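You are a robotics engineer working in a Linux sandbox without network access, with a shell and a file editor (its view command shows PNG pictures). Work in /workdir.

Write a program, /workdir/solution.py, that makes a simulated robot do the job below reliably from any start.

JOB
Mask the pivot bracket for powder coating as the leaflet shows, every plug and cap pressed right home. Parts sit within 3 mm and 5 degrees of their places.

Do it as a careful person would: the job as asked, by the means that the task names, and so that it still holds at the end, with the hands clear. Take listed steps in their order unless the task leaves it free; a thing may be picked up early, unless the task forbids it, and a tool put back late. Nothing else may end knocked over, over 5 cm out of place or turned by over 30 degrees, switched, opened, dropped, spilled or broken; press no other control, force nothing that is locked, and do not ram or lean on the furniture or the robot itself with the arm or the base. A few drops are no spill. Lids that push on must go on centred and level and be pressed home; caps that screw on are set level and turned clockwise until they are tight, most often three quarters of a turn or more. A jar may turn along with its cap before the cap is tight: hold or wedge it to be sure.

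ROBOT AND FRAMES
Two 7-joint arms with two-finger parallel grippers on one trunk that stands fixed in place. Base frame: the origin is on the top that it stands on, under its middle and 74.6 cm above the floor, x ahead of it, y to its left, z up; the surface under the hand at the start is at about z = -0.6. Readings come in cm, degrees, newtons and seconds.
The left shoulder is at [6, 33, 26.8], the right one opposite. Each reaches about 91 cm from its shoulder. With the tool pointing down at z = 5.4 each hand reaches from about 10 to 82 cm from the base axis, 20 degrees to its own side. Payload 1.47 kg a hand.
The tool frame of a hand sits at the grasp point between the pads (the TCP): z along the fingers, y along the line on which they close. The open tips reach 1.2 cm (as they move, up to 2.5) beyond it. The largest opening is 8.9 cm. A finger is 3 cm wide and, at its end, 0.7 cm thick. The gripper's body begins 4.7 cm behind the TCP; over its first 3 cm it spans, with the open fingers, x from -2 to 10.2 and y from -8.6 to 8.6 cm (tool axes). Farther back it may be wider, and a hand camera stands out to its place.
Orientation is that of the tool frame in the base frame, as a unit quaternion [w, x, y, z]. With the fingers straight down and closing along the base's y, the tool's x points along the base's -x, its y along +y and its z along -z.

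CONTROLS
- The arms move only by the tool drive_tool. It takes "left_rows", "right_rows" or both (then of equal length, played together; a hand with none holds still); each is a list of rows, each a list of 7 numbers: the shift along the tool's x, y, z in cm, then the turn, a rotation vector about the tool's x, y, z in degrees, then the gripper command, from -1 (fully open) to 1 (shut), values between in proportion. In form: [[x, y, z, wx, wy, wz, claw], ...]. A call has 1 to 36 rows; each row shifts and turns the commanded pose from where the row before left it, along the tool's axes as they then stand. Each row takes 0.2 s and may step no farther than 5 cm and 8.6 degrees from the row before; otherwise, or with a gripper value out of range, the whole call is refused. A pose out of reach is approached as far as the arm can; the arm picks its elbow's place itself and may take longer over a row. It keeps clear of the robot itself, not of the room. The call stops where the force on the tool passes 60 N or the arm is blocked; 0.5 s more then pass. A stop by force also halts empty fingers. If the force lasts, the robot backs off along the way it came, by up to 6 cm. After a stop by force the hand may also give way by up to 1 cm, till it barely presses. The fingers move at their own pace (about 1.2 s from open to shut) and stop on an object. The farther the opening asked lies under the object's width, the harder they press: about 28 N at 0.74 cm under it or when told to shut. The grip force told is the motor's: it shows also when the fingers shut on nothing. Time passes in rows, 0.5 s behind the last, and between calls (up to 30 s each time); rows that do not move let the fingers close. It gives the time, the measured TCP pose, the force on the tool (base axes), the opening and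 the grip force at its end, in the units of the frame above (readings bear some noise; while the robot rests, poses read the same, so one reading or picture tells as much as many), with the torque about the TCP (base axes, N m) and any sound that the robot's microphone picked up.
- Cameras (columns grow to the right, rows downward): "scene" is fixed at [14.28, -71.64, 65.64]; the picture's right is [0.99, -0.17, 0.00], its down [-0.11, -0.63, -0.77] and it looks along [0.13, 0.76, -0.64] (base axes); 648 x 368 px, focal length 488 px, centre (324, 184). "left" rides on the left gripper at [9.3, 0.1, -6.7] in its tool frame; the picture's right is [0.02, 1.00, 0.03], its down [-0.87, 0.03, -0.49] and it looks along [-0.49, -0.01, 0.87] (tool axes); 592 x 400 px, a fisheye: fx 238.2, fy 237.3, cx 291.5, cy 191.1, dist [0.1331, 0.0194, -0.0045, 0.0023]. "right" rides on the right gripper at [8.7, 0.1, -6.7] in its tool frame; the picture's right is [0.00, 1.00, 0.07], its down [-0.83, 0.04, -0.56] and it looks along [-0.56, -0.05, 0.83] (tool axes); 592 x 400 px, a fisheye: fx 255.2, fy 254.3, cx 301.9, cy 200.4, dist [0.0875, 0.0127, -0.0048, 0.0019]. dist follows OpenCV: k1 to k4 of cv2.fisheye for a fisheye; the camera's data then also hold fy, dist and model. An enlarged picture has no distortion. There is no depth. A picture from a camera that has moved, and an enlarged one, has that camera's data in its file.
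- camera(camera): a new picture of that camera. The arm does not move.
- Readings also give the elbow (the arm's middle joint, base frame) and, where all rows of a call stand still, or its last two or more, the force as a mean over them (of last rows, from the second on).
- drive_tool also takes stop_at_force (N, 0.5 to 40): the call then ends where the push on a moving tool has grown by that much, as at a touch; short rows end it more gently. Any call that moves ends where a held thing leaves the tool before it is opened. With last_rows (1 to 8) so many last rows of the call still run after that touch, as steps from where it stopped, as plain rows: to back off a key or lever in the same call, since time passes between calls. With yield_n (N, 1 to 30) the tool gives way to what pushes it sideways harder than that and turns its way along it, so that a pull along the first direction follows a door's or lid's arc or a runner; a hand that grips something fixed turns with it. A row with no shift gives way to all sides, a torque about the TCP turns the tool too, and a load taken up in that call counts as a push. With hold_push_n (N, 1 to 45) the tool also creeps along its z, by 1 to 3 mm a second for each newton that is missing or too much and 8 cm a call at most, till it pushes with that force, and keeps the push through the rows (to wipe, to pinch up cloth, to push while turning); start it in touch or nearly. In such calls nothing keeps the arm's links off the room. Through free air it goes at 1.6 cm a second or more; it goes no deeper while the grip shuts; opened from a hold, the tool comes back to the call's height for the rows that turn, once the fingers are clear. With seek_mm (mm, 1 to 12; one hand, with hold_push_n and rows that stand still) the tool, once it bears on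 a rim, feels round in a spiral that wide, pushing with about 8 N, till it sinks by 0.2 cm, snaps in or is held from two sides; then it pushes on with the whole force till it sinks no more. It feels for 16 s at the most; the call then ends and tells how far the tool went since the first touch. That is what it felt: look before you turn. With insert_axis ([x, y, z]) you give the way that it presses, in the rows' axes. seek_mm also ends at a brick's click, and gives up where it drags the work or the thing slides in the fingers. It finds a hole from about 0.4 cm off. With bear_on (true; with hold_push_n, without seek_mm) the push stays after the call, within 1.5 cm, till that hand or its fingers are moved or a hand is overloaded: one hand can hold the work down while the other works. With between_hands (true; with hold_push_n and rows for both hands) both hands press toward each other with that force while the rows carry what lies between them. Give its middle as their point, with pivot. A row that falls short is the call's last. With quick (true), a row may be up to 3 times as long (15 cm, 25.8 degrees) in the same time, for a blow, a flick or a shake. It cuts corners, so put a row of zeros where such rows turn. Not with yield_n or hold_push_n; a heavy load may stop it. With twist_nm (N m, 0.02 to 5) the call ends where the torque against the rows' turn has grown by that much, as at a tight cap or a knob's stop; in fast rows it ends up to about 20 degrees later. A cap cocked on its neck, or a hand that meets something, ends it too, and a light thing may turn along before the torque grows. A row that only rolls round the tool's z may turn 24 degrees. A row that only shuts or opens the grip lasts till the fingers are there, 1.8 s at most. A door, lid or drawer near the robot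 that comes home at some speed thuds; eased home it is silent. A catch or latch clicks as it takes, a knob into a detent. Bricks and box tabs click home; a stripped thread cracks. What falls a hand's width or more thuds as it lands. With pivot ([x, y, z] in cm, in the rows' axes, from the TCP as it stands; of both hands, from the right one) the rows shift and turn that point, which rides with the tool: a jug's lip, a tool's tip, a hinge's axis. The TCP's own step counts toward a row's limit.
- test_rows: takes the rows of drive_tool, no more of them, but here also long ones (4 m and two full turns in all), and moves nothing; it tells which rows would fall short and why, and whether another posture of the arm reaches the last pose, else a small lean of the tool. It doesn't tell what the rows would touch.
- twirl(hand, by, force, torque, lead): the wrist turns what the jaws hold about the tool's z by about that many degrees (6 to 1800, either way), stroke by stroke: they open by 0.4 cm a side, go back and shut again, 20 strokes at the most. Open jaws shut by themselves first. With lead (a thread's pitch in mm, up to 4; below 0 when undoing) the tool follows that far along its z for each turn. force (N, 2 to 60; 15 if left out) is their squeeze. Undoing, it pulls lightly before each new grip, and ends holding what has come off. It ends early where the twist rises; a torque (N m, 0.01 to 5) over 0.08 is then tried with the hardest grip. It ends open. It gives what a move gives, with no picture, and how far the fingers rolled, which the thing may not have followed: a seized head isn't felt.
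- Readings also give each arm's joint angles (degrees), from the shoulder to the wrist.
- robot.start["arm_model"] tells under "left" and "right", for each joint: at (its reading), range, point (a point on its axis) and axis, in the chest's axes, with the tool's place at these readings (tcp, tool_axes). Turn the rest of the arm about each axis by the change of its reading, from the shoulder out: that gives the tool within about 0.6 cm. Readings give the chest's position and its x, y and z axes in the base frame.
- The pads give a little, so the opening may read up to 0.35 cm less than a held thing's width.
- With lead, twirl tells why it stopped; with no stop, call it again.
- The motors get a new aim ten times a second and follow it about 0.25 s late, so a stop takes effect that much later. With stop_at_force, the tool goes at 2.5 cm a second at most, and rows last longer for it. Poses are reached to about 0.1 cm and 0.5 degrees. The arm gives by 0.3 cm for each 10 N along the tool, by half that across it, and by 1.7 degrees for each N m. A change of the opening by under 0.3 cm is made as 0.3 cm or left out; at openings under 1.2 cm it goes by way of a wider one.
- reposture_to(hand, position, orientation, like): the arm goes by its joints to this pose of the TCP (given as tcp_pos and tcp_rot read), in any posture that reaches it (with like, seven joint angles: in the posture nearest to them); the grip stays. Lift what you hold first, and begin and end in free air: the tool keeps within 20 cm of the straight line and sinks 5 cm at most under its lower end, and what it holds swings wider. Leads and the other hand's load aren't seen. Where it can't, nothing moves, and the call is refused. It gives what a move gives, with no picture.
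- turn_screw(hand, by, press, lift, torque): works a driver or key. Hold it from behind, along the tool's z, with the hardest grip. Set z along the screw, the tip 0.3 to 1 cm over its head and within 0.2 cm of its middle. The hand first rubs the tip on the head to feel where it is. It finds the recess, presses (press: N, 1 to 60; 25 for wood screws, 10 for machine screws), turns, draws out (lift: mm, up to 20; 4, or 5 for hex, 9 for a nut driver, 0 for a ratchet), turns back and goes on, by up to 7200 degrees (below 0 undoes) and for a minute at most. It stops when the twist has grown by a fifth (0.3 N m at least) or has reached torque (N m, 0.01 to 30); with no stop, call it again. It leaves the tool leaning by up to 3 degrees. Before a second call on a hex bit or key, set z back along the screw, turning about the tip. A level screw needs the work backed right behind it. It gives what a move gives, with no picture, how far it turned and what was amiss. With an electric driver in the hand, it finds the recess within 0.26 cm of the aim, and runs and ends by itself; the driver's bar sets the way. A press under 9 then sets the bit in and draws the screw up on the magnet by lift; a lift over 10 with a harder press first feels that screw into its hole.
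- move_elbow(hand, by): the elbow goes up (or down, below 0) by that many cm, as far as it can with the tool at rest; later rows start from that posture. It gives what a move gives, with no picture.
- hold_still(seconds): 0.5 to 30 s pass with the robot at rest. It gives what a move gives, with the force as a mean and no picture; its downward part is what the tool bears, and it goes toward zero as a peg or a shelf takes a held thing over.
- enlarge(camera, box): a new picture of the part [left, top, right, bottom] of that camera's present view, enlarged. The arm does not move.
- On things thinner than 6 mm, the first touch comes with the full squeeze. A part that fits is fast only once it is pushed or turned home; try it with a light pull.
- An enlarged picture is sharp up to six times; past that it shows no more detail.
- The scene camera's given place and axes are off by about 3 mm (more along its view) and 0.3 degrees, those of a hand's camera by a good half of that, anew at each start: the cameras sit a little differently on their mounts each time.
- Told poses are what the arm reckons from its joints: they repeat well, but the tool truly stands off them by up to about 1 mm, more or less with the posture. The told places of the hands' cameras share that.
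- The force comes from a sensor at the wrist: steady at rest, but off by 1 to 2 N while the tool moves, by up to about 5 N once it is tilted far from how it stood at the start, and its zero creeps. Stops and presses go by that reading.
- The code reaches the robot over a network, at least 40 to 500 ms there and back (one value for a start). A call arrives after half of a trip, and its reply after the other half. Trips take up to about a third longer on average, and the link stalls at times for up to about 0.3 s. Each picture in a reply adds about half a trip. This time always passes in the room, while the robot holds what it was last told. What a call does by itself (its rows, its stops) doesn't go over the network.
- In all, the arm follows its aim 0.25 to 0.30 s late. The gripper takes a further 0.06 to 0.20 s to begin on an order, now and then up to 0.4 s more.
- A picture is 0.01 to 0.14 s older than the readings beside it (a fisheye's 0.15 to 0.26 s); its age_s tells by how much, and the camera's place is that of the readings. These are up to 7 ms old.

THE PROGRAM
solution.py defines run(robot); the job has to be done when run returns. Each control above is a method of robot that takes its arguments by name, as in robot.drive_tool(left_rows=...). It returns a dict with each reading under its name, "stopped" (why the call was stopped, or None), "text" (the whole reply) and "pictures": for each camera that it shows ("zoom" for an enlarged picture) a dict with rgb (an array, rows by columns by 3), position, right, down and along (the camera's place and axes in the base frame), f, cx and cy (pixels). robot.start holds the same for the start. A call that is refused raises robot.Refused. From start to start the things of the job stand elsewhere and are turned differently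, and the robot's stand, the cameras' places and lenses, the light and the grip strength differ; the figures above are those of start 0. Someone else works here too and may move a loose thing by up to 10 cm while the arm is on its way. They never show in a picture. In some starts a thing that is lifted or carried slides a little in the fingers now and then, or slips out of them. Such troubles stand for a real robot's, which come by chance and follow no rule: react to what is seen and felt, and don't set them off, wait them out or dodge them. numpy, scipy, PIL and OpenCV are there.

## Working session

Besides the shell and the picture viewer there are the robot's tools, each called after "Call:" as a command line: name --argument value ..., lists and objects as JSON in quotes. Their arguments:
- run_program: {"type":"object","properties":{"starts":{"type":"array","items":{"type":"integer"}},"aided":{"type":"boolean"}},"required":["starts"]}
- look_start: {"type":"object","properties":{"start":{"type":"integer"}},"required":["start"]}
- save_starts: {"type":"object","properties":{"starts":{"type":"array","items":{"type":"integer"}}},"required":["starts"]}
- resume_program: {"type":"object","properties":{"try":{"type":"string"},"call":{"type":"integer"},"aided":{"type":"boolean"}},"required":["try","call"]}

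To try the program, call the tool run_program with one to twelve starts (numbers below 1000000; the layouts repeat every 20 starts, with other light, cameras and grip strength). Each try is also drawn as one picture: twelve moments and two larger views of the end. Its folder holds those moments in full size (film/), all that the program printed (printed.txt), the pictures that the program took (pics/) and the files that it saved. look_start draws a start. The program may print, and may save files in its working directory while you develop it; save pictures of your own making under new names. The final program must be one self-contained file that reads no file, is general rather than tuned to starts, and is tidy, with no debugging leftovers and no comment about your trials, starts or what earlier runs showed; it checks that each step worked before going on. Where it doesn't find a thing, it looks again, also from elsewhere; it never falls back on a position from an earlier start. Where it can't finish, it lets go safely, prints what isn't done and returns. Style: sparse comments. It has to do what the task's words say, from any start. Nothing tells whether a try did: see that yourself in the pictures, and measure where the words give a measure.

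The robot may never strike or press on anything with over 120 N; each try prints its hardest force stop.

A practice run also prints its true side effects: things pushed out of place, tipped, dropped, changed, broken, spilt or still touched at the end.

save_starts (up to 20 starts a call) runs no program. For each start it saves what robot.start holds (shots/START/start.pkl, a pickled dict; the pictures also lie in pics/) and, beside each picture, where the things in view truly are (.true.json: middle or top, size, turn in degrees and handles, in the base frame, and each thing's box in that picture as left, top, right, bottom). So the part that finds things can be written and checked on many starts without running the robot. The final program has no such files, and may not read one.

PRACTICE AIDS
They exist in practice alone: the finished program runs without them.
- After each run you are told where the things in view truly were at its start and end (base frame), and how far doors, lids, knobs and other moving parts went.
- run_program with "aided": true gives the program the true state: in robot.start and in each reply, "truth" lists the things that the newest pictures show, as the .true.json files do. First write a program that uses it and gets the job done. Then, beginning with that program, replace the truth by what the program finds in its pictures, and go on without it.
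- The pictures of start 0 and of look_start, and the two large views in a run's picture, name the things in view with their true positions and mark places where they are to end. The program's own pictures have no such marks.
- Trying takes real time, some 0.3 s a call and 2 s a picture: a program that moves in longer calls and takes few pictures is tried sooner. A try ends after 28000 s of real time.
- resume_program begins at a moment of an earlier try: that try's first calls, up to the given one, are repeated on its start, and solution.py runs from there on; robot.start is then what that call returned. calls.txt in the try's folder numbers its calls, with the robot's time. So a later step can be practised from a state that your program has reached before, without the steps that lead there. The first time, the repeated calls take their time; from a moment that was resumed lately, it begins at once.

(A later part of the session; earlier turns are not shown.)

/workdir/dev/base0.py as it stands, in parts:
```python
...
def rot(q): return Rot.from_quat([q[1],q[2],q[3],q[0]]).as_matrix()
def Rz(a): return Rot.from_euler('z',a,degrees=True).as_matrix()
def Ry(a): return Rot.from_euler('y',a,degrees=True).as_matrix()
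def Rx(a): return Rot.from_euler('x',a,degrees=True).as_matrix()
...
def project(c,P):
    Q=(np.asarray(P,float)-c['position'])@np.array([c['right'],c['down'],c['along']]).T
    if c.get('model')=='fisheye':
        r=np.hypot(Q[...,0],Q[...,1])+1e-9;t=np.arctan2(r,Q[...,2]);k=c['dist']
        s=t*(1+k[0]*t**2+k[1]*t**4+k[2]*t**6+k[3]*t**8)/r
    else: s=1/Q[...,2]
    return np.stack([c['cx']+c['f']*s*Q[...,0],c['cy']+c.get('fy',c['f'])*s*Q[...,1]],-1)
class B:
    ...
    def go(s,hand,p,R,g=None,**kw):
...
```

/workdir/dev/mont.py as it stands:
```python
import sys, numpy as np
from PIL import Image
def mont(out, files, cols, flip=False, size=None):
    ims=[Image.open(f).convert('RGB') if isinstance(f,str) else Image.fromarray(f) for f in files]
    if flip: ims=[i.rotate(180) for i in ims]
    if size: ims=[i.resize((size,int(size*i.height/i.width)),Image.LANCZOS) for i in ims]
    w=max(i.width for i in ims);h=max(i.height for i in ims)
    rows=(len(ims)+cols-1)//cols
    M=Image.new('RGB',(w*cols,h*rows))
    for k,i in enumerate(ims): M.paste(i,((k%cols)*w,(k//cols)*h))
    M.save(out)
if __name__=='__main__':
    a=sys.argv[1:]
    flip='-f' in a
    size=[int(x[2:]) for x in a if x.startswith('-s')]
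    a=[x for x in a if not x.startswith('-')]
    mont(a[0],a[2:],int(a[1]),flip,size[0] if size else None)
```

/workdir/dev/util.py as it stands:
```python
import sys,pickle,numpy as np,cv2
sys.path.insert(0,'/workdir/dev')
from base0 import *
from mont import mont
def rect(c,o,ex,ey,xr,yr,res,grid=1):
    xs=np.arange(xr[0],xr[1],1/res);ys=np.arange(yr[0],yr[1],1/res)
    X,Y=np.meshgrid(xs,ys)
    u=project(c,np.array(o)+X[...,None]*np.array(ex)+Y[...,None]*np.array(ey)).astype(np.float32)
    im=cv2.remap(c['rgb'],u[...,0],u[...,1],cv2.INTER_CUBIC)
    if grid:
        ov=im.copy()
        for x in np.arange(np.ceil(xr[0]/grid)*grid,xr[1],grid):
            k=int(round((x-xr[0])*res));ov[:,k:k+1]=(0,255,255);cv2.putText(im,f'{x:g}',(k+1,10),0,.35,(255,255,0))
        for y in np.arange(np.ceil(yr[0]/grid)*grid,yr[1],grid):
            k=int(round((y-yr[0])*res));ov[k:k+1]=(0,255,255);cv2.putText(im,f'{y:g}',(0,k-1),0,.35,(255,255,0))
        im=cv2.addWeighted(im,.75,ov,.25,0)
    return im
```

View /workdir/dev/a.png

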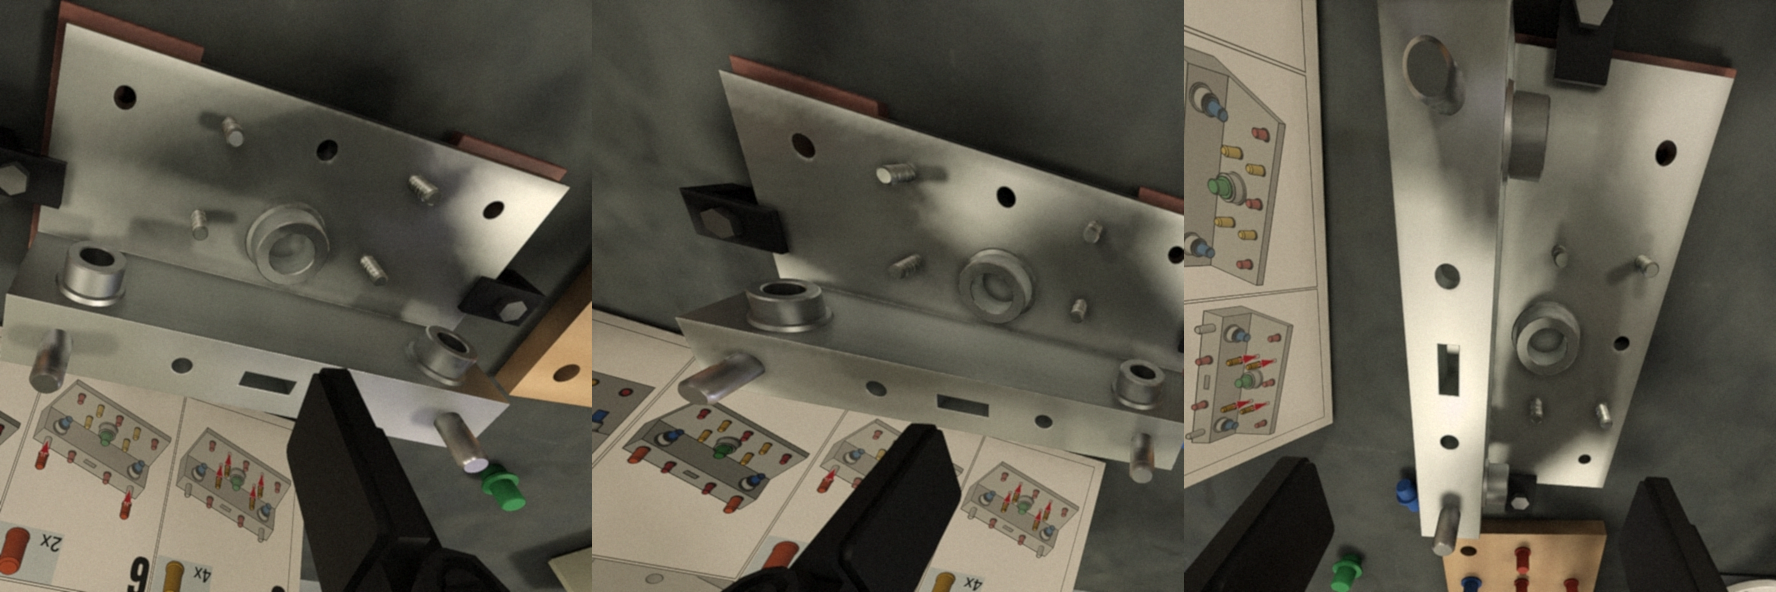

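```bash
cd /workdir && cat > dev/tri.py <<'EOF'
from util import *
L=pickle.load(open('/workdir/runs/004_start2/log.pkl','rb'))
V=[l for l in L if l['tag']=='br']
def ray(c,u):
    d=c['along']+c['right']*(u[0]-c['cx'])/c['f']+c['down']*(u[1]-c['cy'])/c['f'];return d/np.linalg.norm(d)
def tri(obs):
    A=np.zeros((3,3));b=np.zeros(3)
    for i,u in obs.items():
        d=ray(V[i],u);M=np.eye(3)-np.outer(d,d);A+=M;b+=M@V[i]['position']
    P=np.linalg.solve(A,b);return P,max(np.linalg.norm(project(V[i],P)-u) for i,u in obs.items())
pts={'hR':{0:(161,129),3:(125,97),6:(211,145)},'hM':{0:(366,188),3:(327,150),6:(414,197)},'hL':{0:(532,253),3:(493,210),6:(585,255)},
'tR':{0:(227,392),3:(182,365),6:(284,388)},'tL':{0:(394,429),6:(452,421)},
'sFR':{0:(259,161),3:(236,139),6:(291,175)},'sFL':{0:(463,231),3:(431,197),6:(503,232)},
'sBR':{0:(247,266),3:(200,232),6:(304,272)},'sBL':{0:(426,319),3:(381,279),6:(487,316)},
'boss':{0:(341,288),3:(290,253),6:(400,290)},'bR':{0:(138,284),3:(97,258),6:(192,290)},'bL':{0:(494,379),3:(452,344),6:(551,372)},
'pR':{0:(67,393),3:(45,379),6:(102,393)},'pL':{3:(476,465),6:(550,475)},
'cFR':{0:(89,46),3:(66,24),6:(128,70)},'wFR':{0:(36,314),3:(7,294),6:(84,317)},'wFL':{0:(547,435),3:(508,406)},'woodFR':{0:(91,31),3:(62,2),6:(138,56)},'boltR':{0:(61,213),3:(10,179),6:(123,224)}}
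W={k:tri(o) for k,o in pts.items()}
ey=W['hL'][0]-W['hR'][0];ey[2]=0;ey/=np.linalg.norm(ey);ex=np.cross(ey,[0,0,1]);Rb=np.array([ex,ey,[0,0,1]]).T
o=W['boss'][0].copy();o[2]=W['hM'][0][2]
if __name__=='__main__':
    print(o,np.degrees(np.arctan2(ex[1],ex[0])))
    for k,(P,e) in W.items(): print(k,((P-o)@Rb).round(2),round(e,1))
EOF
cd dev && python3 tri.py; cd ..; python3 -c "
import json
S={}
for i in range(20):
  for c in ['scene','left','right']:
    for t in json.load(open(f'shots/{i}/pics/000_{c}.true.json'))['things']: S.setdefault(t['name'],set()).add(tuple(t['size']))
print(S)"
```

```text
[36.03523133 -1.60526802  2.07312061] -1.0270084256366532
hR [-4.49 -9.97 -0.03] 0.5
hM [-4.89  0.05  0.  ] 0.4
hL [-4.49 10.09 -0.04] 0.4
tR [ 5.28 -4.46  6.  ] 0.3
tL [5.29 4.56 5.98] 0.1
sFR [-4.69 -4.96  2.28] 0.7
sFL [-4.65  5.21  1.67] 2.9
sBR [ 0.08 -4.97  2.05] 1.0
sBL [0.13 5.17 1.93] 1.2
boss [0.   0.   1.63] 2.7
bR [ 1.79 -9.55  3.86] 0.8
bL [1.8  9.64 3.91] 0.9
pR [  5.28 -10.5    8.63] 1.4
pL [ 5.24 10.51  8.86] 0.5
cFR [ -6.59 -12.99  -0.16] 0.8
wFR [  3.4  -12.94   5.95] 1.1
wFL [ 3.41 13.02  6.06] 0.9
woodFR [ -7.18 -13.5   -1.48] 0.8
boltR [  0.33 -14.31   1.16] 1.8
{'medium masking plug': {(2.3, 2.3, 3.4)}, 'large masking plug': {(3.0, 3.0, 3.4)}, 'small masking plug': {(1.7, 1.7, 3.4)}, 'thin masking cap': {(1.3, 1.3, 2.8)}, 'wide masking cap': {(1.9, 1.9, 3.4)}, 'leaflet': {(42.0, 19.3, 26.5)}, 'plug board': {(16.4, 16.4, 1.8)}, 'peg board': {(16.4, 12.0, 2.8)}, 'offcuts tub': {(11.0, 11.6, 9.7)}}
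```

```bash
cd /workdir && cat > dev/exp.py <<'EOF'
def run(robot):
    b=B(robot)
    def show(tag,r,h='right'):
        b.st=r
        print(tag,r['clock'],r[h+'_tcp_pos'],r[h+'_tcp_rot'],r[h+'_ft_force'],r[h+'_gripper_width'],r[h+'_grasp_force'],r['stopped'])
    b.go('right',[40,-35,12],Rz(-60)@D,1)
    show('arr',b.st)
    show('hold',robot.hold_still(seconds=1))
    show('hold',robot.hold_still(seconds=1))
    for d in ([0,0,0],[.05,0,0],[.05,0,0],[.05,0,0],[-.05,0,0],[-.05,0,0],[-.05,0,0],[0,0,1],[0,0,-1],[0,1,0],[0,-1,0]):
        show(str(d),robot.drive_tool(right_rows=[d+[0,0,0,1]]))
    print(robot.test_rows(right_rows=[[0,0,5,0,0,0,1]]))
    print({k:v for k,v in robot.test_rows(right_rows=[[0,0,5,0,0,0,1],[0,0,0,0,0,-170,1],[90,0,0,0,0,0,1]]).items() if k!='truth'})
    show('dn',robot.drive_tool(right_rows=[[0,0,4,0,0,0,1]]*2))
    r=robot.drive_tool(right_rows=[[0,0,.2,0,0,0,1]]*20,stop_at_force=4);show('touch',r);print(r['text'][:200],list(r.keys()))
    show('hold',robot.hold_still(seconds=1))
    for f in (5,15,30,45):
        r=robot.drive_tool(right_rows=[[0,0,0,0,0,0,1]]*8,hold_push_n=f);show('push%d'%f,r)
    print(r['text'][:200],r['text'][-400:],list(r.keys()))
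    show('hold',robot.hold_still(seconds=1))
    show('zero',robot.drive_tool(right_rows=[[0,0,0,0,0,0,1]]))
    for i in range(5): show('step',robot.drive_tool(right_rows=[[0,0,.25,0,0,0,1]]))
    show('zero',robot.drive_tool(right_rows=[[0,0,0,0,0,0,1]]))
    show('up',robot.drive_tool(right_rows=[[0,0,-3,0,0,0,1]]))
EOF
cat dev/base0.py dev/exp.py > solution.py
```

```text
(no output)
```

Call:
run_program --starts '[3]' --aided true

```text
start 3: the program ran to its end; ended at 38 s after 32 calls; force stops 1, the hardest at 66 N; side effects: none; picture: runs/005_start3/film.png
truly, at the start (base frame, cm): medium masking plug middle [40.3, 29.9, 2.1], turned -18.0 degrees; medium masking plug middle [41.1, 24.5, 2.1], turned 53.0 degrees; large masking plug middle [39.4, 35.3, 2.1], turned -121.0 degrees; small masking plug middle [34.0, 34.5, 2.1], turned 45.0 degrees; small masking plug middle [34.8, 29.0, 2.1], turned -150.0 degrees; small masking plug middle [35.7, 23.6, 2.1], turned 113.0 degrees; small masking plug middle [22.2, 41.0, 0.6], turned 110.0 degrees; small masking plug middle [29.4, 28.2, 2.1], turned 40.0 degrees; thin masking cap middle [24.4, -20.4, 2.3], turned -122.0 degrees; thin masking cap middle [20.1, -28.7, 3.0], turned 52.0 degrees; thin masking cap middle [17.4, -20.9, 3.0], turned -88.0 degrees; thin masking cap middle [16.3, -24.3, 3.0], turned 35.0 degrees; wide masking cap middle [22.7, -17.4, 3.3], turned 46.0 degrees; wide masking cap middle [17.0, -15.3, 3.3], turned 0.0 degrees; leaflet middle [58.8, -11.7, 13.1], turned -91.0 degrees; plug board middle [34.8, 29.0, 0.7], turned -81.0 degrees
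truly, at the end (base frame, cm): medium masking plug middle [40.3, 29.9, 2.1], turned -18.0 degrees; medium masking plug middle [41.1, 24.5, 2.1], turned 53.0 degrees; large masking plug middle [39.4, 35.3, 2.1], turned -121.0 degrees; small masking plug middle [34.0, 34.5, 2.1], turned 45.0 degrees; small masking plug middle [34.8, 29.0, 2.1], turned -150.0 degrees; small masking plug middle [35.7, 23.6, 2.1], turned 113.0 degrees; small masking plug middle [22.2, 41.0, 0.6], turned 110.0 degrees; small masking plug middle [29.4, 28.2, 2.1], turned 40.0 degrees; thin masking cap middle [24.4, -20.4, 2.3], turned -122.0 degrees; thin masking cap middle [20.1, -28.7, 3.0], turned 52.0 degrees; thin masking cap middle [17.4, -20.9, 3.0], turned -88.0 degrees; thin masking cap middle [16.3, -24.3, 3.0], turned 35.0 degrees; wide masking cap middle [22.7, -17.4, 3.3], turned 46.0 degrees; wide masking cap middle [17.0, -15.3, 3.3], turned 0.0 degrees; peg board middle [19.5, -21.0, 1.2], turned -96.0 degrees; leaflet middle [58.8, -11.7, 13.1], turned -91.0 degrees
01] [0.0, 0.1, 0.0] 0.0 20.2 None
push5 23.0 [40.01, -35.04, 2.28] [0.0, 0.498, 0.867, -0.001] [-2.5, 0.1, 5.7] 0.0 19.9 None
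push15 25.2 [40.01, -35.04, 2.28] [-0.001, 0.498, 0.867, -0.002] [-6.0, 0.3, 14.1] 0.0 20.4 None
push30 27.5 [40.02, -35.03, 2.28] [-0.001, 0.498, 0.867, -0.002] [-13.1, 1.0, 30.9] 0.0 20.3 None
push45 29.7 [40.02, -35.03, 2.27] [-0.001, 0.498, 0.867, -0.002] [-18.7, 1.6, 44.8] 0.0 19.5 None
clock: 29.7
left_tcp_pos: [42.74, 41.34, 33.99]
left_tcp_rot: [0.0, -0.001, 1.0, -0.001]
left_ft_force: [0.1, 0.0, 0.1]
left_mean force: [0.01, 0.01, -0.03]
left_ft_torque: [0.0, 0.02, 0.0]
left_gripp right_mean force: [-18.55, 1.6, 44.27]
right_ft_torque: [-0.01, 0.38, 0.01]
right_gripper_width: 0.0
right_grasp_force: 19.5
right_joint angles: [7.8, 2.7, -10.9, 155.4, 1.0, 22.2, -124.3]
right_elbow: [12.61, -33.1, 55.8]
right joints allow a turn about the tool's z of: [340.0, -50.0]
chest position: [-0.02, 0.02, 26.8]
chest axes: [[1.0, 0.0, 0.0006], [0.0, 1.0, -0.0005], [-0.0006, 0.0005, 1.0]] ['stopped', 'text', 'clock', 'left_tcp_pos', 'left_tcp_rot', 'left_ft_force', 'left_mean force', 'left_ft_torque', 'left_gripper_width', 'left_grasp_force', 'left_joint angles', 'left_elbow', 'right_tcp_pos', 'right_tcp_rot', 'right_ft_force', 'right_mean force', 'right_ft_torque', 'right_gripper_width', 'right_grasp_force', 'right_joint angles', 'right_elbow', "right joints allow a turn about the tool's z of", 'chest position', 'chest axes', 'truth', 'pictures']
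hold 31.3 [40.02, -35.03, 2.27] [-0.001, 0.498, 0.867, -0.002] [-18.8, 1.7, 44.8] 0.0 20.6 None
zero 32.1 [40.02, -35.03, 2.27] [-0.001, 0.498, 0.867, -0.002] [-18.7, 1.7, 44.9] 0.0 20.5 None
step 32.9 [40.02, -35.03, 2.27] [-0.001, 0.498, 0.867, -0.002] [-21.7, 2.1, 52.9] 0.0 20.2 None
step 33.9 [40.03, -35.02, 2.28] [-0.001, 0.498, 0.867, -0.002] [-1.6, 0.4, 4.7] 0.0 20.0 stopped in row 1 (right hand): the force on the tool passed its limit at 66 N (the readings are from after the stop); the commanded pose is now the measured one
step 34.7 [40.03, -35.02, 2.28] [-0.001, 0.498, 0.867, -0.002] [-4.5, 0.0, 11.0] 0.0 20.2 None
step 35.5 [40.03, -35.02, 2.28] [-0.001, 0.498, 0.867, -0.002] [-6.9, 0.2, 16.7] 0.0 20.4 None
step 36.4 [40.03, -35.02, 2.28] [-0.001, 0.498, 0.867, -0.002] [-10.2, 0.5, 24.7] 0.0 20.3 None
zero 37.2 [40.03, -35.02, 2.28] [-0.001, 0.498, 0.867, -0.002] [-10.3, 0.6, 24.8] 0.0 20.1 None
up 38.1 [40.04, -35.06, 4.49] [-0.001, 0.498, 0.867, -0.001] [0.2, 0.0, 0.2] 0.0 20.2 None
```

```bash
cd /workdir; cut -c1-420 runs/005_start3/printed.txt | head -50
```

```text
right [ 40. -35.  12.] err [-0.08 -0.05 -0.04] 0.19 None [6.5, -15.3, -10.1, 152.1, -4.0, 43.2, -120.5] 0.0
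arr 3.0 [39.92, -35.05, 11.96] [0.0, 0.499, 0.867, -0.001] [0.0, -0.2, 0.1] 0.0 20.3 None
hold 4.6 [39.94, -35.03, 11.98] [0.0, 0.498, 0.867, -0.001] [0.0, -0.2, 0.1] 0.0 20.5 None
hold 6.2 [39.94, -35.03, 11.98] [0.0, 0.498, 0.867, -0.001] [0.0, -0.2, 0.1] 0.0 20.2 None
[0, 0, 0] 7.0 [39.94, -35.03, 11.98] [0.0, 0.498, 0.867, -0.001] [0.0, -0.2, 0.1] 0.0 20.5 None
[0.05, 0, 0] 7.8 [39.98, -34.89, 12.0] [0.0, 0.498, 0.867, -0.001] [-0.2, -0.1, -0.1] 0.0 20.2 None
[0.05, 0, 0] 8.7 [39.97, -34.9, 12.0] [0.0, 0.498, 0.867, -0.001] [-0.2, -0.1, 0.0] 0.0 20.2 None
[0.05, 0, 0] 9.5 [39.98, -34.9, 12.0] [0.0, 0.498, 0.867, -0.001] [-0.3, -0.2, -0.1] 0.0 20.3 None
[-0.05, 0, 0] 10.3 [39.98, -34.9, 12.0] [0.0, 0.498, 0.867, -0.001] [-0.2, -0.1, -0.1] 0.0 20.1 None
[-0.05, 0, 0] 11.1 [39.97, -34.9, 12.0] [0.0, 0.498, 0.867, -0.001] [-0.2, -0.1, -0.1] 0.0 20.6 None
[-0.05, 0, 0] 11.9 [39.96, -35.02, 11.98] [0.0, 0.498, 0.867, -0.001] [0.0, -0.1, 0.0] 0.0 20.7 None
[0, 0, 1] 12.8 [40.01, -35.02, 11.04] [-0.001, 0.498, 0.867, -0.002] [-0.3, 0.1, -0.1] 0.0 19.6 None
[0, 0, -1] 13.6 [39.99, -35.03, 11.97] [0.0, 0.498, 0.867, -0.001] [0.3, 0.2, 0.1] 0.0 19.9 None
[0, 1, 0] 14.4 [40.84, -34.44, 11.98] [-0.001, 0.498, 0.867, -0.002] [0.1, 0.2, 0.5] 0.0 20.0 None
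[0, -1, 0] 15.2 [40.0, -35.01, 12.01] [0.0, 0.499, 0.867, -0.001] [0.2, 0.1, 0.0] 0.0 20.8 None
{'stopped': None, 'text': 'every row is in reach', 'every row is in reach': '', 'truth': [{'name': 'medium masking plug', 'centre': [40.3, 29.9, 2.1], 'size': [2.3, 2.3, 3.4], 'yaw': -18.0, 'tilt': 0, 'foot_top_z': [0.4, 3.8]}, {'name': 'medium masking plug', 'centre': [41.1, 24.5, 2.1], 'size': [2.3, 2.3, 3.4], 'yaw': 53.0, 'tilt': 0, 'foot_top_z': [0.4, 3.8]}, {'name': 'large masking plug', 'centre': [39.4, 35.3, 2
{'stopped': None, 'text': 'right hand would fall short: row 2, 3 (row 2: joint 7 at its end (1 is at the shoulder); short by 0.0 cm and 63.0 degrees; no clear posture reaches the last pose from here)', 'right hand would fall short': 'row 2, 3 (row 2: joint 7 at its end (1 is at the shoulder); short by 0.0 cm and 63.0 degrees; no clear posture reaches the last pose from here)', 'pictures': {}}
dn 16.4 [39.94, -35.03, 4.04] [-0.002, 0.498, 0.867, -0.002] [-0.2, -0.2, -0.1] 0.0 20.0 None
touch 19.2 [40.01, -35.03, 2.29] [-0.001, 0.498, 0.867, -0.002] [-0.1, 0.0, -0.1] 0.0 20.2 stopped in row 11 (right hand): the force on the tool changed by as much as was asked; the commanded pose now lies on the row's line, as far along as the tool got
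clock: 19.2
left_tcp_pos: [42.76, 41.33, 33.99]
left_tcp_rot: [-0.001, -0.001, 1.0, 0.0]
left_ft_force: [0.1, 0.0, 0.0]
left_ft_torque: [0.0, 0.01, 0.0]
left_gripper_width: 8.88
left_grasp_force: 0.1
 ['stopped', 'text', 'clock', 'left_tcp_pos', 'left_tcp_rot', 'left_ft_force', 'left_ft_torque', 'left_gripper_width', 'left_grasp_force', 'left_joint angles', 'left_elbow', 'right_tcp_pos', 'right_tcp_rot', 'right_ft_force', 'right_ft_torque', 'right_gripper_width', 'right_grasp_force', 'right_joint angles', 'right_elbow', "right joints allow a turn about the tool's z of", 'chest position', 'chest axes', 'stopped in
hold 20.8 [40.01, -35.04, 2.28] [0.0, 0.498, 0.867, -0.001] [0.0, 0.1, 0.0] 0.0 20.2 None
push5 23.0 [40.01, -35.04, 2.28] [0.0, 0.498, 0.867, -0.001] [-2.5, 0.1, 5.7] 0.0 19.9 None
push15 25.2 [40.01, -35.04, 2.28] [-0.001, 0.498, 0.867, -0.002] [-6.0, 0.3, 14.1] 0.0 20.4 None
push30 27.5 [40.02, -35.03, 2.28] [-0.001, 0.498, 0.867, -0.002] [-13.1, 1.0, 30.9] 0.0 20.3 None
push45 29.7 [40.02, -35.03, 2.27] [-0.001, 0.498, 0.867, -0.002] [-18.7, 1.6, 44.8] 0.0 19.5 None
clock: 29.7
left_tcp_pos: [42.74, 41.34, 33.99]
left_tcp_rot: [0.0, -0.001, 1.0, -0.001]
left_ft_force: [0.1, 0.0, 0.1]
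left_mean force: [0.01, 0.01, -0.03]
left_ft_torque: [0.0, 0.02, 0.0]
left_gripp right_mean force: [-18.55, 1.6, 44.27]
right_ft_torque: [-0.01, 0.38, 0.01]
right_gripper_width: 0.0
right_grasp_force: 19.5
right_joint angles: [7.8, 2.7, -10.9, 155.4, 1.0, 22.2, -124.3]
right_elbow: [12.61, -33.1, 55.8]
right joints allow a turn about the tool's z of: [340.0, -50.0]
chest position: [-0.02, 0.02, 26.8]
chest axes: [[1.0, 0.0, 0.0006], [0.0, 1.0, -0.0005], [-0.0006, 0.0005, 1.0]] ['stopped', 'text', 'clock', 'left_tcp_pos', 'left_tcp_rot', 'left_ft_force', 'left_mean force', 'left_ft_torque', 'left_gripper_width', 'left_grasp_force', 'left_joint angles', 'left_elbow', 'right_tcp_pos', 'right_tcp_rot', 'right_ft_force', 'right_mean force', 'right_ft_torque', 'right_gripper_width', 'right_grasp_force', 'right_joint an
hold 31.3 [40.02, -35.03, 2.27] [-0.001, 0.498, 0.867, -0.002] [-18.8, 1.7, 44.8] 0.0 20.6 None
zero 32.1 [40.02, -35.03, 2.27] [-0.001, 0.498, 0.867, -0.002] [-18.7, 1.7, 44.9] 0.0 20.5 None
step 32.9 [40.02, -35.03, 2.27] [-0.001, 0.498, 0.867, -0.002] [-21.7, 2.1, 52.9] 0.0 20.2 None
```

```bash
cd /workdir && cat > dev/geom.py <<'EOF'
from util import *
from scipy.optimize import least_squares
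from scipy.ndimage import map_coordinates
G0=dict(xf=-6.55,xw=3.4,xb=7.2,hy=13,H=6,h1x=-4.5,h1y=10,h2x=-4.9,hr=.52,tx=5.3,ty=4.5,s1x=-4.65,s2x=.1,s1y=5.05,s2y=5.05,sh=2,sr=.4,srt=.33,
 bh=1.6,bR=1.8,br=1.1,px=5.3,py=10.5,ph=2.6,pr=.65,prt=.55,kx=1.8,ky=9.6,kz=3.9,kR=1.4,kr=.8,slx=.5,sly=1.4)
X,Y,Z=np.eye(3)
def line(a,b,n):
    t=((np.arange(n)+.5)/n)[:,None];a=np.array(a,float);b=np.array(b,float)
    return a+t*(b-a),np.tile((b-a)/np.linalg.norm(b-a),(n,1))
def circ(c,r,n,u=X,v=Y):
    t=np.arange(n)[:,None]*2*np.pi/n
    return c+r*(np.cos(t)*u+np.sin(t)*v),-np.sin(t)*u+np.cos(t)*v
def sil(c,a,r,t0,t1,eye,n):
    s=np.cross(a,np.array(c)-eye);s*=r/np.linalg.norm(s)
    return [line(c+k*s+a*t0,c+k*s+a*t1,n) for k in (1,-1)]
def model(g,eye):
    g=type('g',(),g);C=[]
    C+=[line([g.xf,-g.hy,0],[g.xf,g.hy,0],50),line([g.xw,-g.hy,g.H],[g.xw,g.hy,g.H],50),line([g.xb,-g.hy,g.H],[g.xb,g.hy,g.H],50)]
    C+=[circ([g.h2x,0,0],g.hr,20),circ([0,0,g.bh],g.br,30),circ([0,0,g.bh],g.bR,30)]
    for s in (1,-1):
        C+=[line([g.xf,s*g.hy,0],[-1.5,s*g.hy,0],12),line([g.xw,s*g.hy,g.H],[g.xb,s*g.hy,g.H],10)]
        C+=[circ([g.h1x,s*g.h1y,0],g.hr,20),circ([g.tx,s*g.ty,g.H],g.hr,20)]
        C+=[line([g.tx+s*g.slx,-g.sly,g.H],[g.tx+s*g.slx,g.sly,g.H],10),line([g.tx-g.slx,s*g.sly,g.H],[g.tx+g.slx,s*g.sly,g.H],4)]
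        for x,y in ((g.s1x,g.s1y),(g.s2x,g.s2y)):
            C+=[circ([x,s*y,g.sh],g.srt,16)]+sil(np.array([x,s*y,0]),Z,g.sr,.2,1.6,eye,6)
        C+=[circ([g.px,s*g.py,g.H+g.ph],g.prt,16)]+sil(np.array([g.px,s*g.py,g.H]),Z,g.pr,.2,2.2,eye,8)
        C+=[circ([g.kx,s*g.ky,g.kz],g.kr,24,Y,Z)]+sil(np.array([g.kx,s*g.ky,g.kz]),X,g.kR,.2,1.1,eye,5)
    return np.vstack([c[0] for c in C]),np.vstack([c[1] for c in C])
def hits(P,eye,lo,hi):
    d=eye-P;d[np.abs(d)<1e-9]=1e-9
    a=(np.array(lo)-P)/d;b=(np.array(hi)-P)/d
    return np.maximum(np.minimum(a,b).max(1),0)<np.minimum(np.maximum(a,b).min(1),1)
def corr(c,k):
    R=np.array([c['right'],c['down'],c['along']]).T
    R2=R@Rot.from_rotvec(np.radians(k[3:6])).as_matrix()
    return dict(c,position=c['position']+R@k[:3],right=R2[:,0],down=R2[:,1],along=R2[:,2])
def fit(V,pose,g,free,widths=(10,6,4,3,3,3)):
    gray=[np.log(cv2.GaussianBlur(v['rgb'].astype(np.float32).mean(2),(0,0),1.0)+15) for v in V]
    x=np.r_[pose,0,0,np.zeros(6),[g[k] for k in free]];x0=x.copy()
    def proj(x):
        gg=dict(g,**dict(zip(free,x[12:])));R=Rz(x[3])@Rx(x[4])@Ry(x[5]);out=[]
        for v in V:
            c=corr(v,x[6:12]);eye=(c['position']-x[:3])@R;P,T=model(gg,eye)
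            W=P@R.T+x[:3];out.append((project(c,W),project(c,W+.01*T@R.T),P,eye,W))
        return out
    for w in widths:
        obs=[]
        for v,im,(u,u2,P,eye,W) in zip(V,gray,proj(x)):
            t=u2-u;t/=np.linalg.norm(t,axis=1)[:,None];n=t[:,::-1]*[1,-1]
            s=np.arange(-w-1,w+1.01,.5)
            pr=sum(map_coordinates(im,np.moveaxis((u[:,None]+k*t[:,None]+s[:,None]*n[:,None])[...,::-1],-1,0),order=1,mode='nearest') for k in (-1.5,0,1.5))/3
            d=np.abs(np.gradient(pr,axis=1))*2
            pk=(d[:,1:-1]>=d[:,:-2])&(d[:,1:-1]>d[:,2:])
            sc=d[:,1:-1]*pk*np.exp(-.5*(s[1:-1]/w*1.3)**2);j=sc.argmax(1)+1;i=np.arange(len(j))
            off=s[j]+.25*(d[i,j-1]-d[i,j+1])/(d[i,j-1]-2*d[i,j]+d[i,j+1]-1e-9)
            h=v['hand'];p=np.array(v['st'][h+'_tcp_pos']);Rt=rot(v['st'][h+'_tcp_rot']);Pt=(W-p)@Rt;et=(v['position']-p)@Rt
            ok=(u>5).all(1)&(u<586).all(1)&(sc.max(1)>.008)&~hits(P,eye,[3.5,-12.9,0],[7.1,12.9,5.9])&~hits(Pt,et,[-2,4,-6],[2,9,1.6])&~hits(Pt,et,[-2,-9,-6],[2,-4,1.6])
            obs.append((ok,u+off[:,None]*n,n,np.minimum(d[i,j]/.04,1)))
        def res(x):
            return np.concatenate([(((o[0]-q)*n).sum(1)*wt)[ok] for o,(ok,q,n,wt) in zip(proj(x),obs)]+[x[4:6]/.2,x[6:9]/.17,x[9:12]/.17,(x-x0)[12:]/.5])
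        r=least_squares(res,x,loss='cauchy',f_scale=max(.4,w/6));x=r.x
    print('med',np.median(np.abs(r.fun)).round(2),x[:12].round(3))
    ims=[]
    for v,o,ob in zip(V,proj(x),obs):
        im=v['rgb'].copy()
        for q in o[0][ob[0]]: cv2.circle(im,tuple((q*16).round().astype(int)),12,(255,0,0),-1,cv2.LINE_AA,4)
        ims.append(im)
    return x,dict(g,**dict(zip(free,x[12:].round(3).tolist()))),ims
if __name__=='__main__':
    L=pickle.load(open('/workdir/runs/004_start2/log.pkl','rb'))
    V=[l for l in L if l['tag']=='br'][:12]
    x,g,ims=fit(V,[36.03,-1.57,2.07,-1.03],G0,list(G0))
    print(g);mont('a.png',[ims[3],ims[5],ims[7]],3)
EOF
cd dev && time python3 geom.py
```

```text
med 0.45 [36.305 -1.591 -2.588 -0.828  0.146 -0.615 -0.157 -2.638  3.872 -0.094
  0.058 -0.16 ]
{'xf': -6.862, 'xw': 3.241, 'xb': 7.232, 'hy': 13.042, 'H': 5.887, 'h1x': -4.648, 'h1y': 10.021, 'h2x': -5.054, 'hr': 0.489, 'tx': 5.3, 'ty': 4.5, 's1x': -4.832, 's2x': -0.035, 's1y': 4.999, 's2y': 4.998, 'sh': 2.229, 'sr': 0.392, 'srt': 0.303, 'bh': 1.791, 'bR': 1.835, 'br': 1.199, 'px': 5.225, 'py': 10.509, 'ph': 2.736, 'pr': 0.698, 'prt': 0.675, 'kx': 1.615, 'ky': 9.608, 'kz': 3.801, 'kR': 1.399, 'kr': 0.767, 'slx': 0.5, 'sly': 1.4}
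real	0m39.489s
user	0m46.740s
sys	0m0.198s
```

View /workdir/dev/a.png

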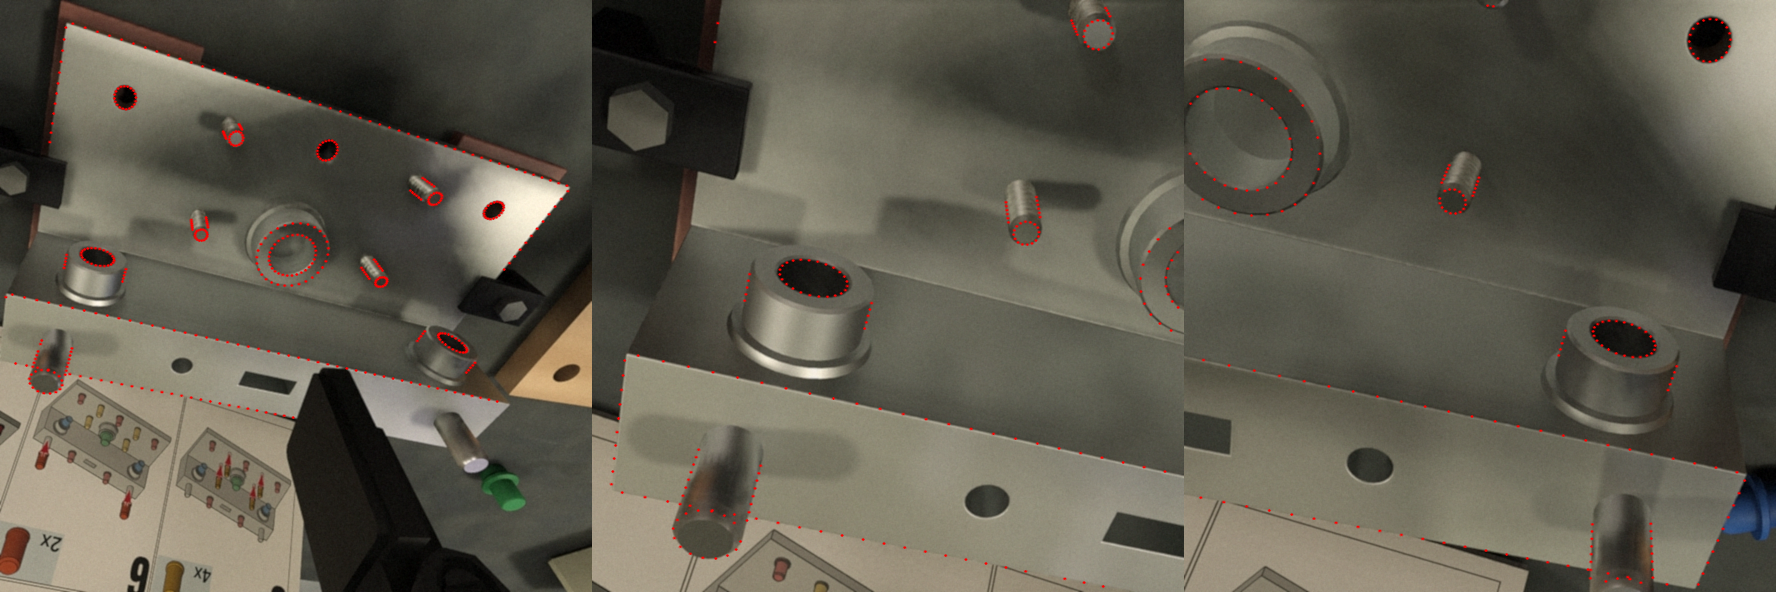

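```bash
cd /workdir/dev && python3 - <<'EOF'
s=open('geom.py').read()
s=s.replace("r=least_squares(res,x,loss='cauchy',f_scale=max(.4,w/6));x=r.x","""r0=res(x);J=np.array([(res(x+1e-3*e)-r0)/1e-3 for e in np.eye(len(x))]).T;m=sum(o[0].sum() for o in obs);dx=0*x
        for it in range(15):
            rr=r0+J@dx;W_=np.ones(len(r0));W_[:m]=1/(1+(rr[:m]/max(.4,w/6,w-it))**2)
            dx=-np.linalg.solve(J.T@(J*W_[:,None]),J.T@(W_*r0))
        x=x+dx""").replace("r.fun","rr").replace("12.9,5.9]","12.9,5.7]").replace("[3.5,-12.9,0],[7.1","[3.4,-12.9,0],[6.9")
s=s.replace("x=np.r_[pose,0,0,np.zeros(6),[g[k] for k in free]];","ids={};[ids.setdefault(tuple(v['st'][v['hand']+'_tcp_pos']),len(ids)) for v in V];nf=12+len(free);x=np.r_[pose,0,0,np.zeros(6),[g[k] for k in free],np.zeros(6*len(ids))];")
s=s.replace("c=corr(v,x[6:12]);","i=nf+6*ids[tuple(v['st'][v['hand']+'_tcp_pos'])];c=corr(v,x[6:12]+x[i:i+6]);")
s=s.replace("(x-x0)[12:]/.5])","(x-x0)[12:nf]/.5,x[nf:]/np.tile([.03]*3+[.05]*3,len(ids))])").replace("x[:12].round(3))","x[:12].round(3));print(x[nf:].reshape(-1,6).round(3))").replace("x[4:6]/.2","x[4:6]/.05")
s=s.replace("x,g,ims=fit(V,[36.03,-1.57,2.07,-1.03],G0,list(G0))","G0.update(sh=2.2,bh=1.8,br=1.2,pr=.7,ph=3.0,prt=.6,hr=.5,srt=.3)\n    x,g,ims=fit(V,[36.1,-1.57,2.07,-1.03],G0,list(G0),(12,8,6,4,3,3,3,2))")
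open('geom.py','w').write(s)
EOF
time python3 geom.py
```

```text
med 0.39 [ 3.6263e+01 -1.6090e+00  2.0470e+00 -9.4900e-01  1.7000e-02 -3.6000e-02
 -2.0000e-02  9.5000e-02  6.8000e-02  1.2100e-01 -7.9000e-02 -8.6000e-02]
[[ 0.002 -0.016  0.015  0.024 -0.001  0.01 ]
 [-0.004  0.01  -0.017 -0.002 -0.017 -0.014]
 [-0.001 -0.001  0.015  0.015 -0.01   0.015]
 [ 0.002  0.01  -0.011 -0.027  0.021 -0.018]]
{'xf': -6.832, 'xw': 3.193, 'xb': 7.194, 'hy': 13.026, 'H': 5.976, 'h1x': -4.621, 'h1y': 10.004, 'h2x': -5.03, 'hr': 0.5, 'tx': 5.194, 'ty': 4.507, 's1x': -4.821, 's2x': -0.017, 's1y': 4.991, 's2y': 5.001, 'sh': 2.239, 'sr': 0.395, 'srt': 0.301, 'bh': 1.847, 'bR': 1.832, 'br': 1.203, 'px': 5.181, 'py': 10.5, 'ph': 2.852, 'pr': 0.694, 'prt': 0.542, 'kx': 1.626, 'ky': 9.608, 'kz': 3.826, 'kR': 1.401, 'kr': 0.762, 'slx': 0.488, 'sly': 1.389}
real	0m7.419s
user	0m8.318s
sys	0m0.180s
```

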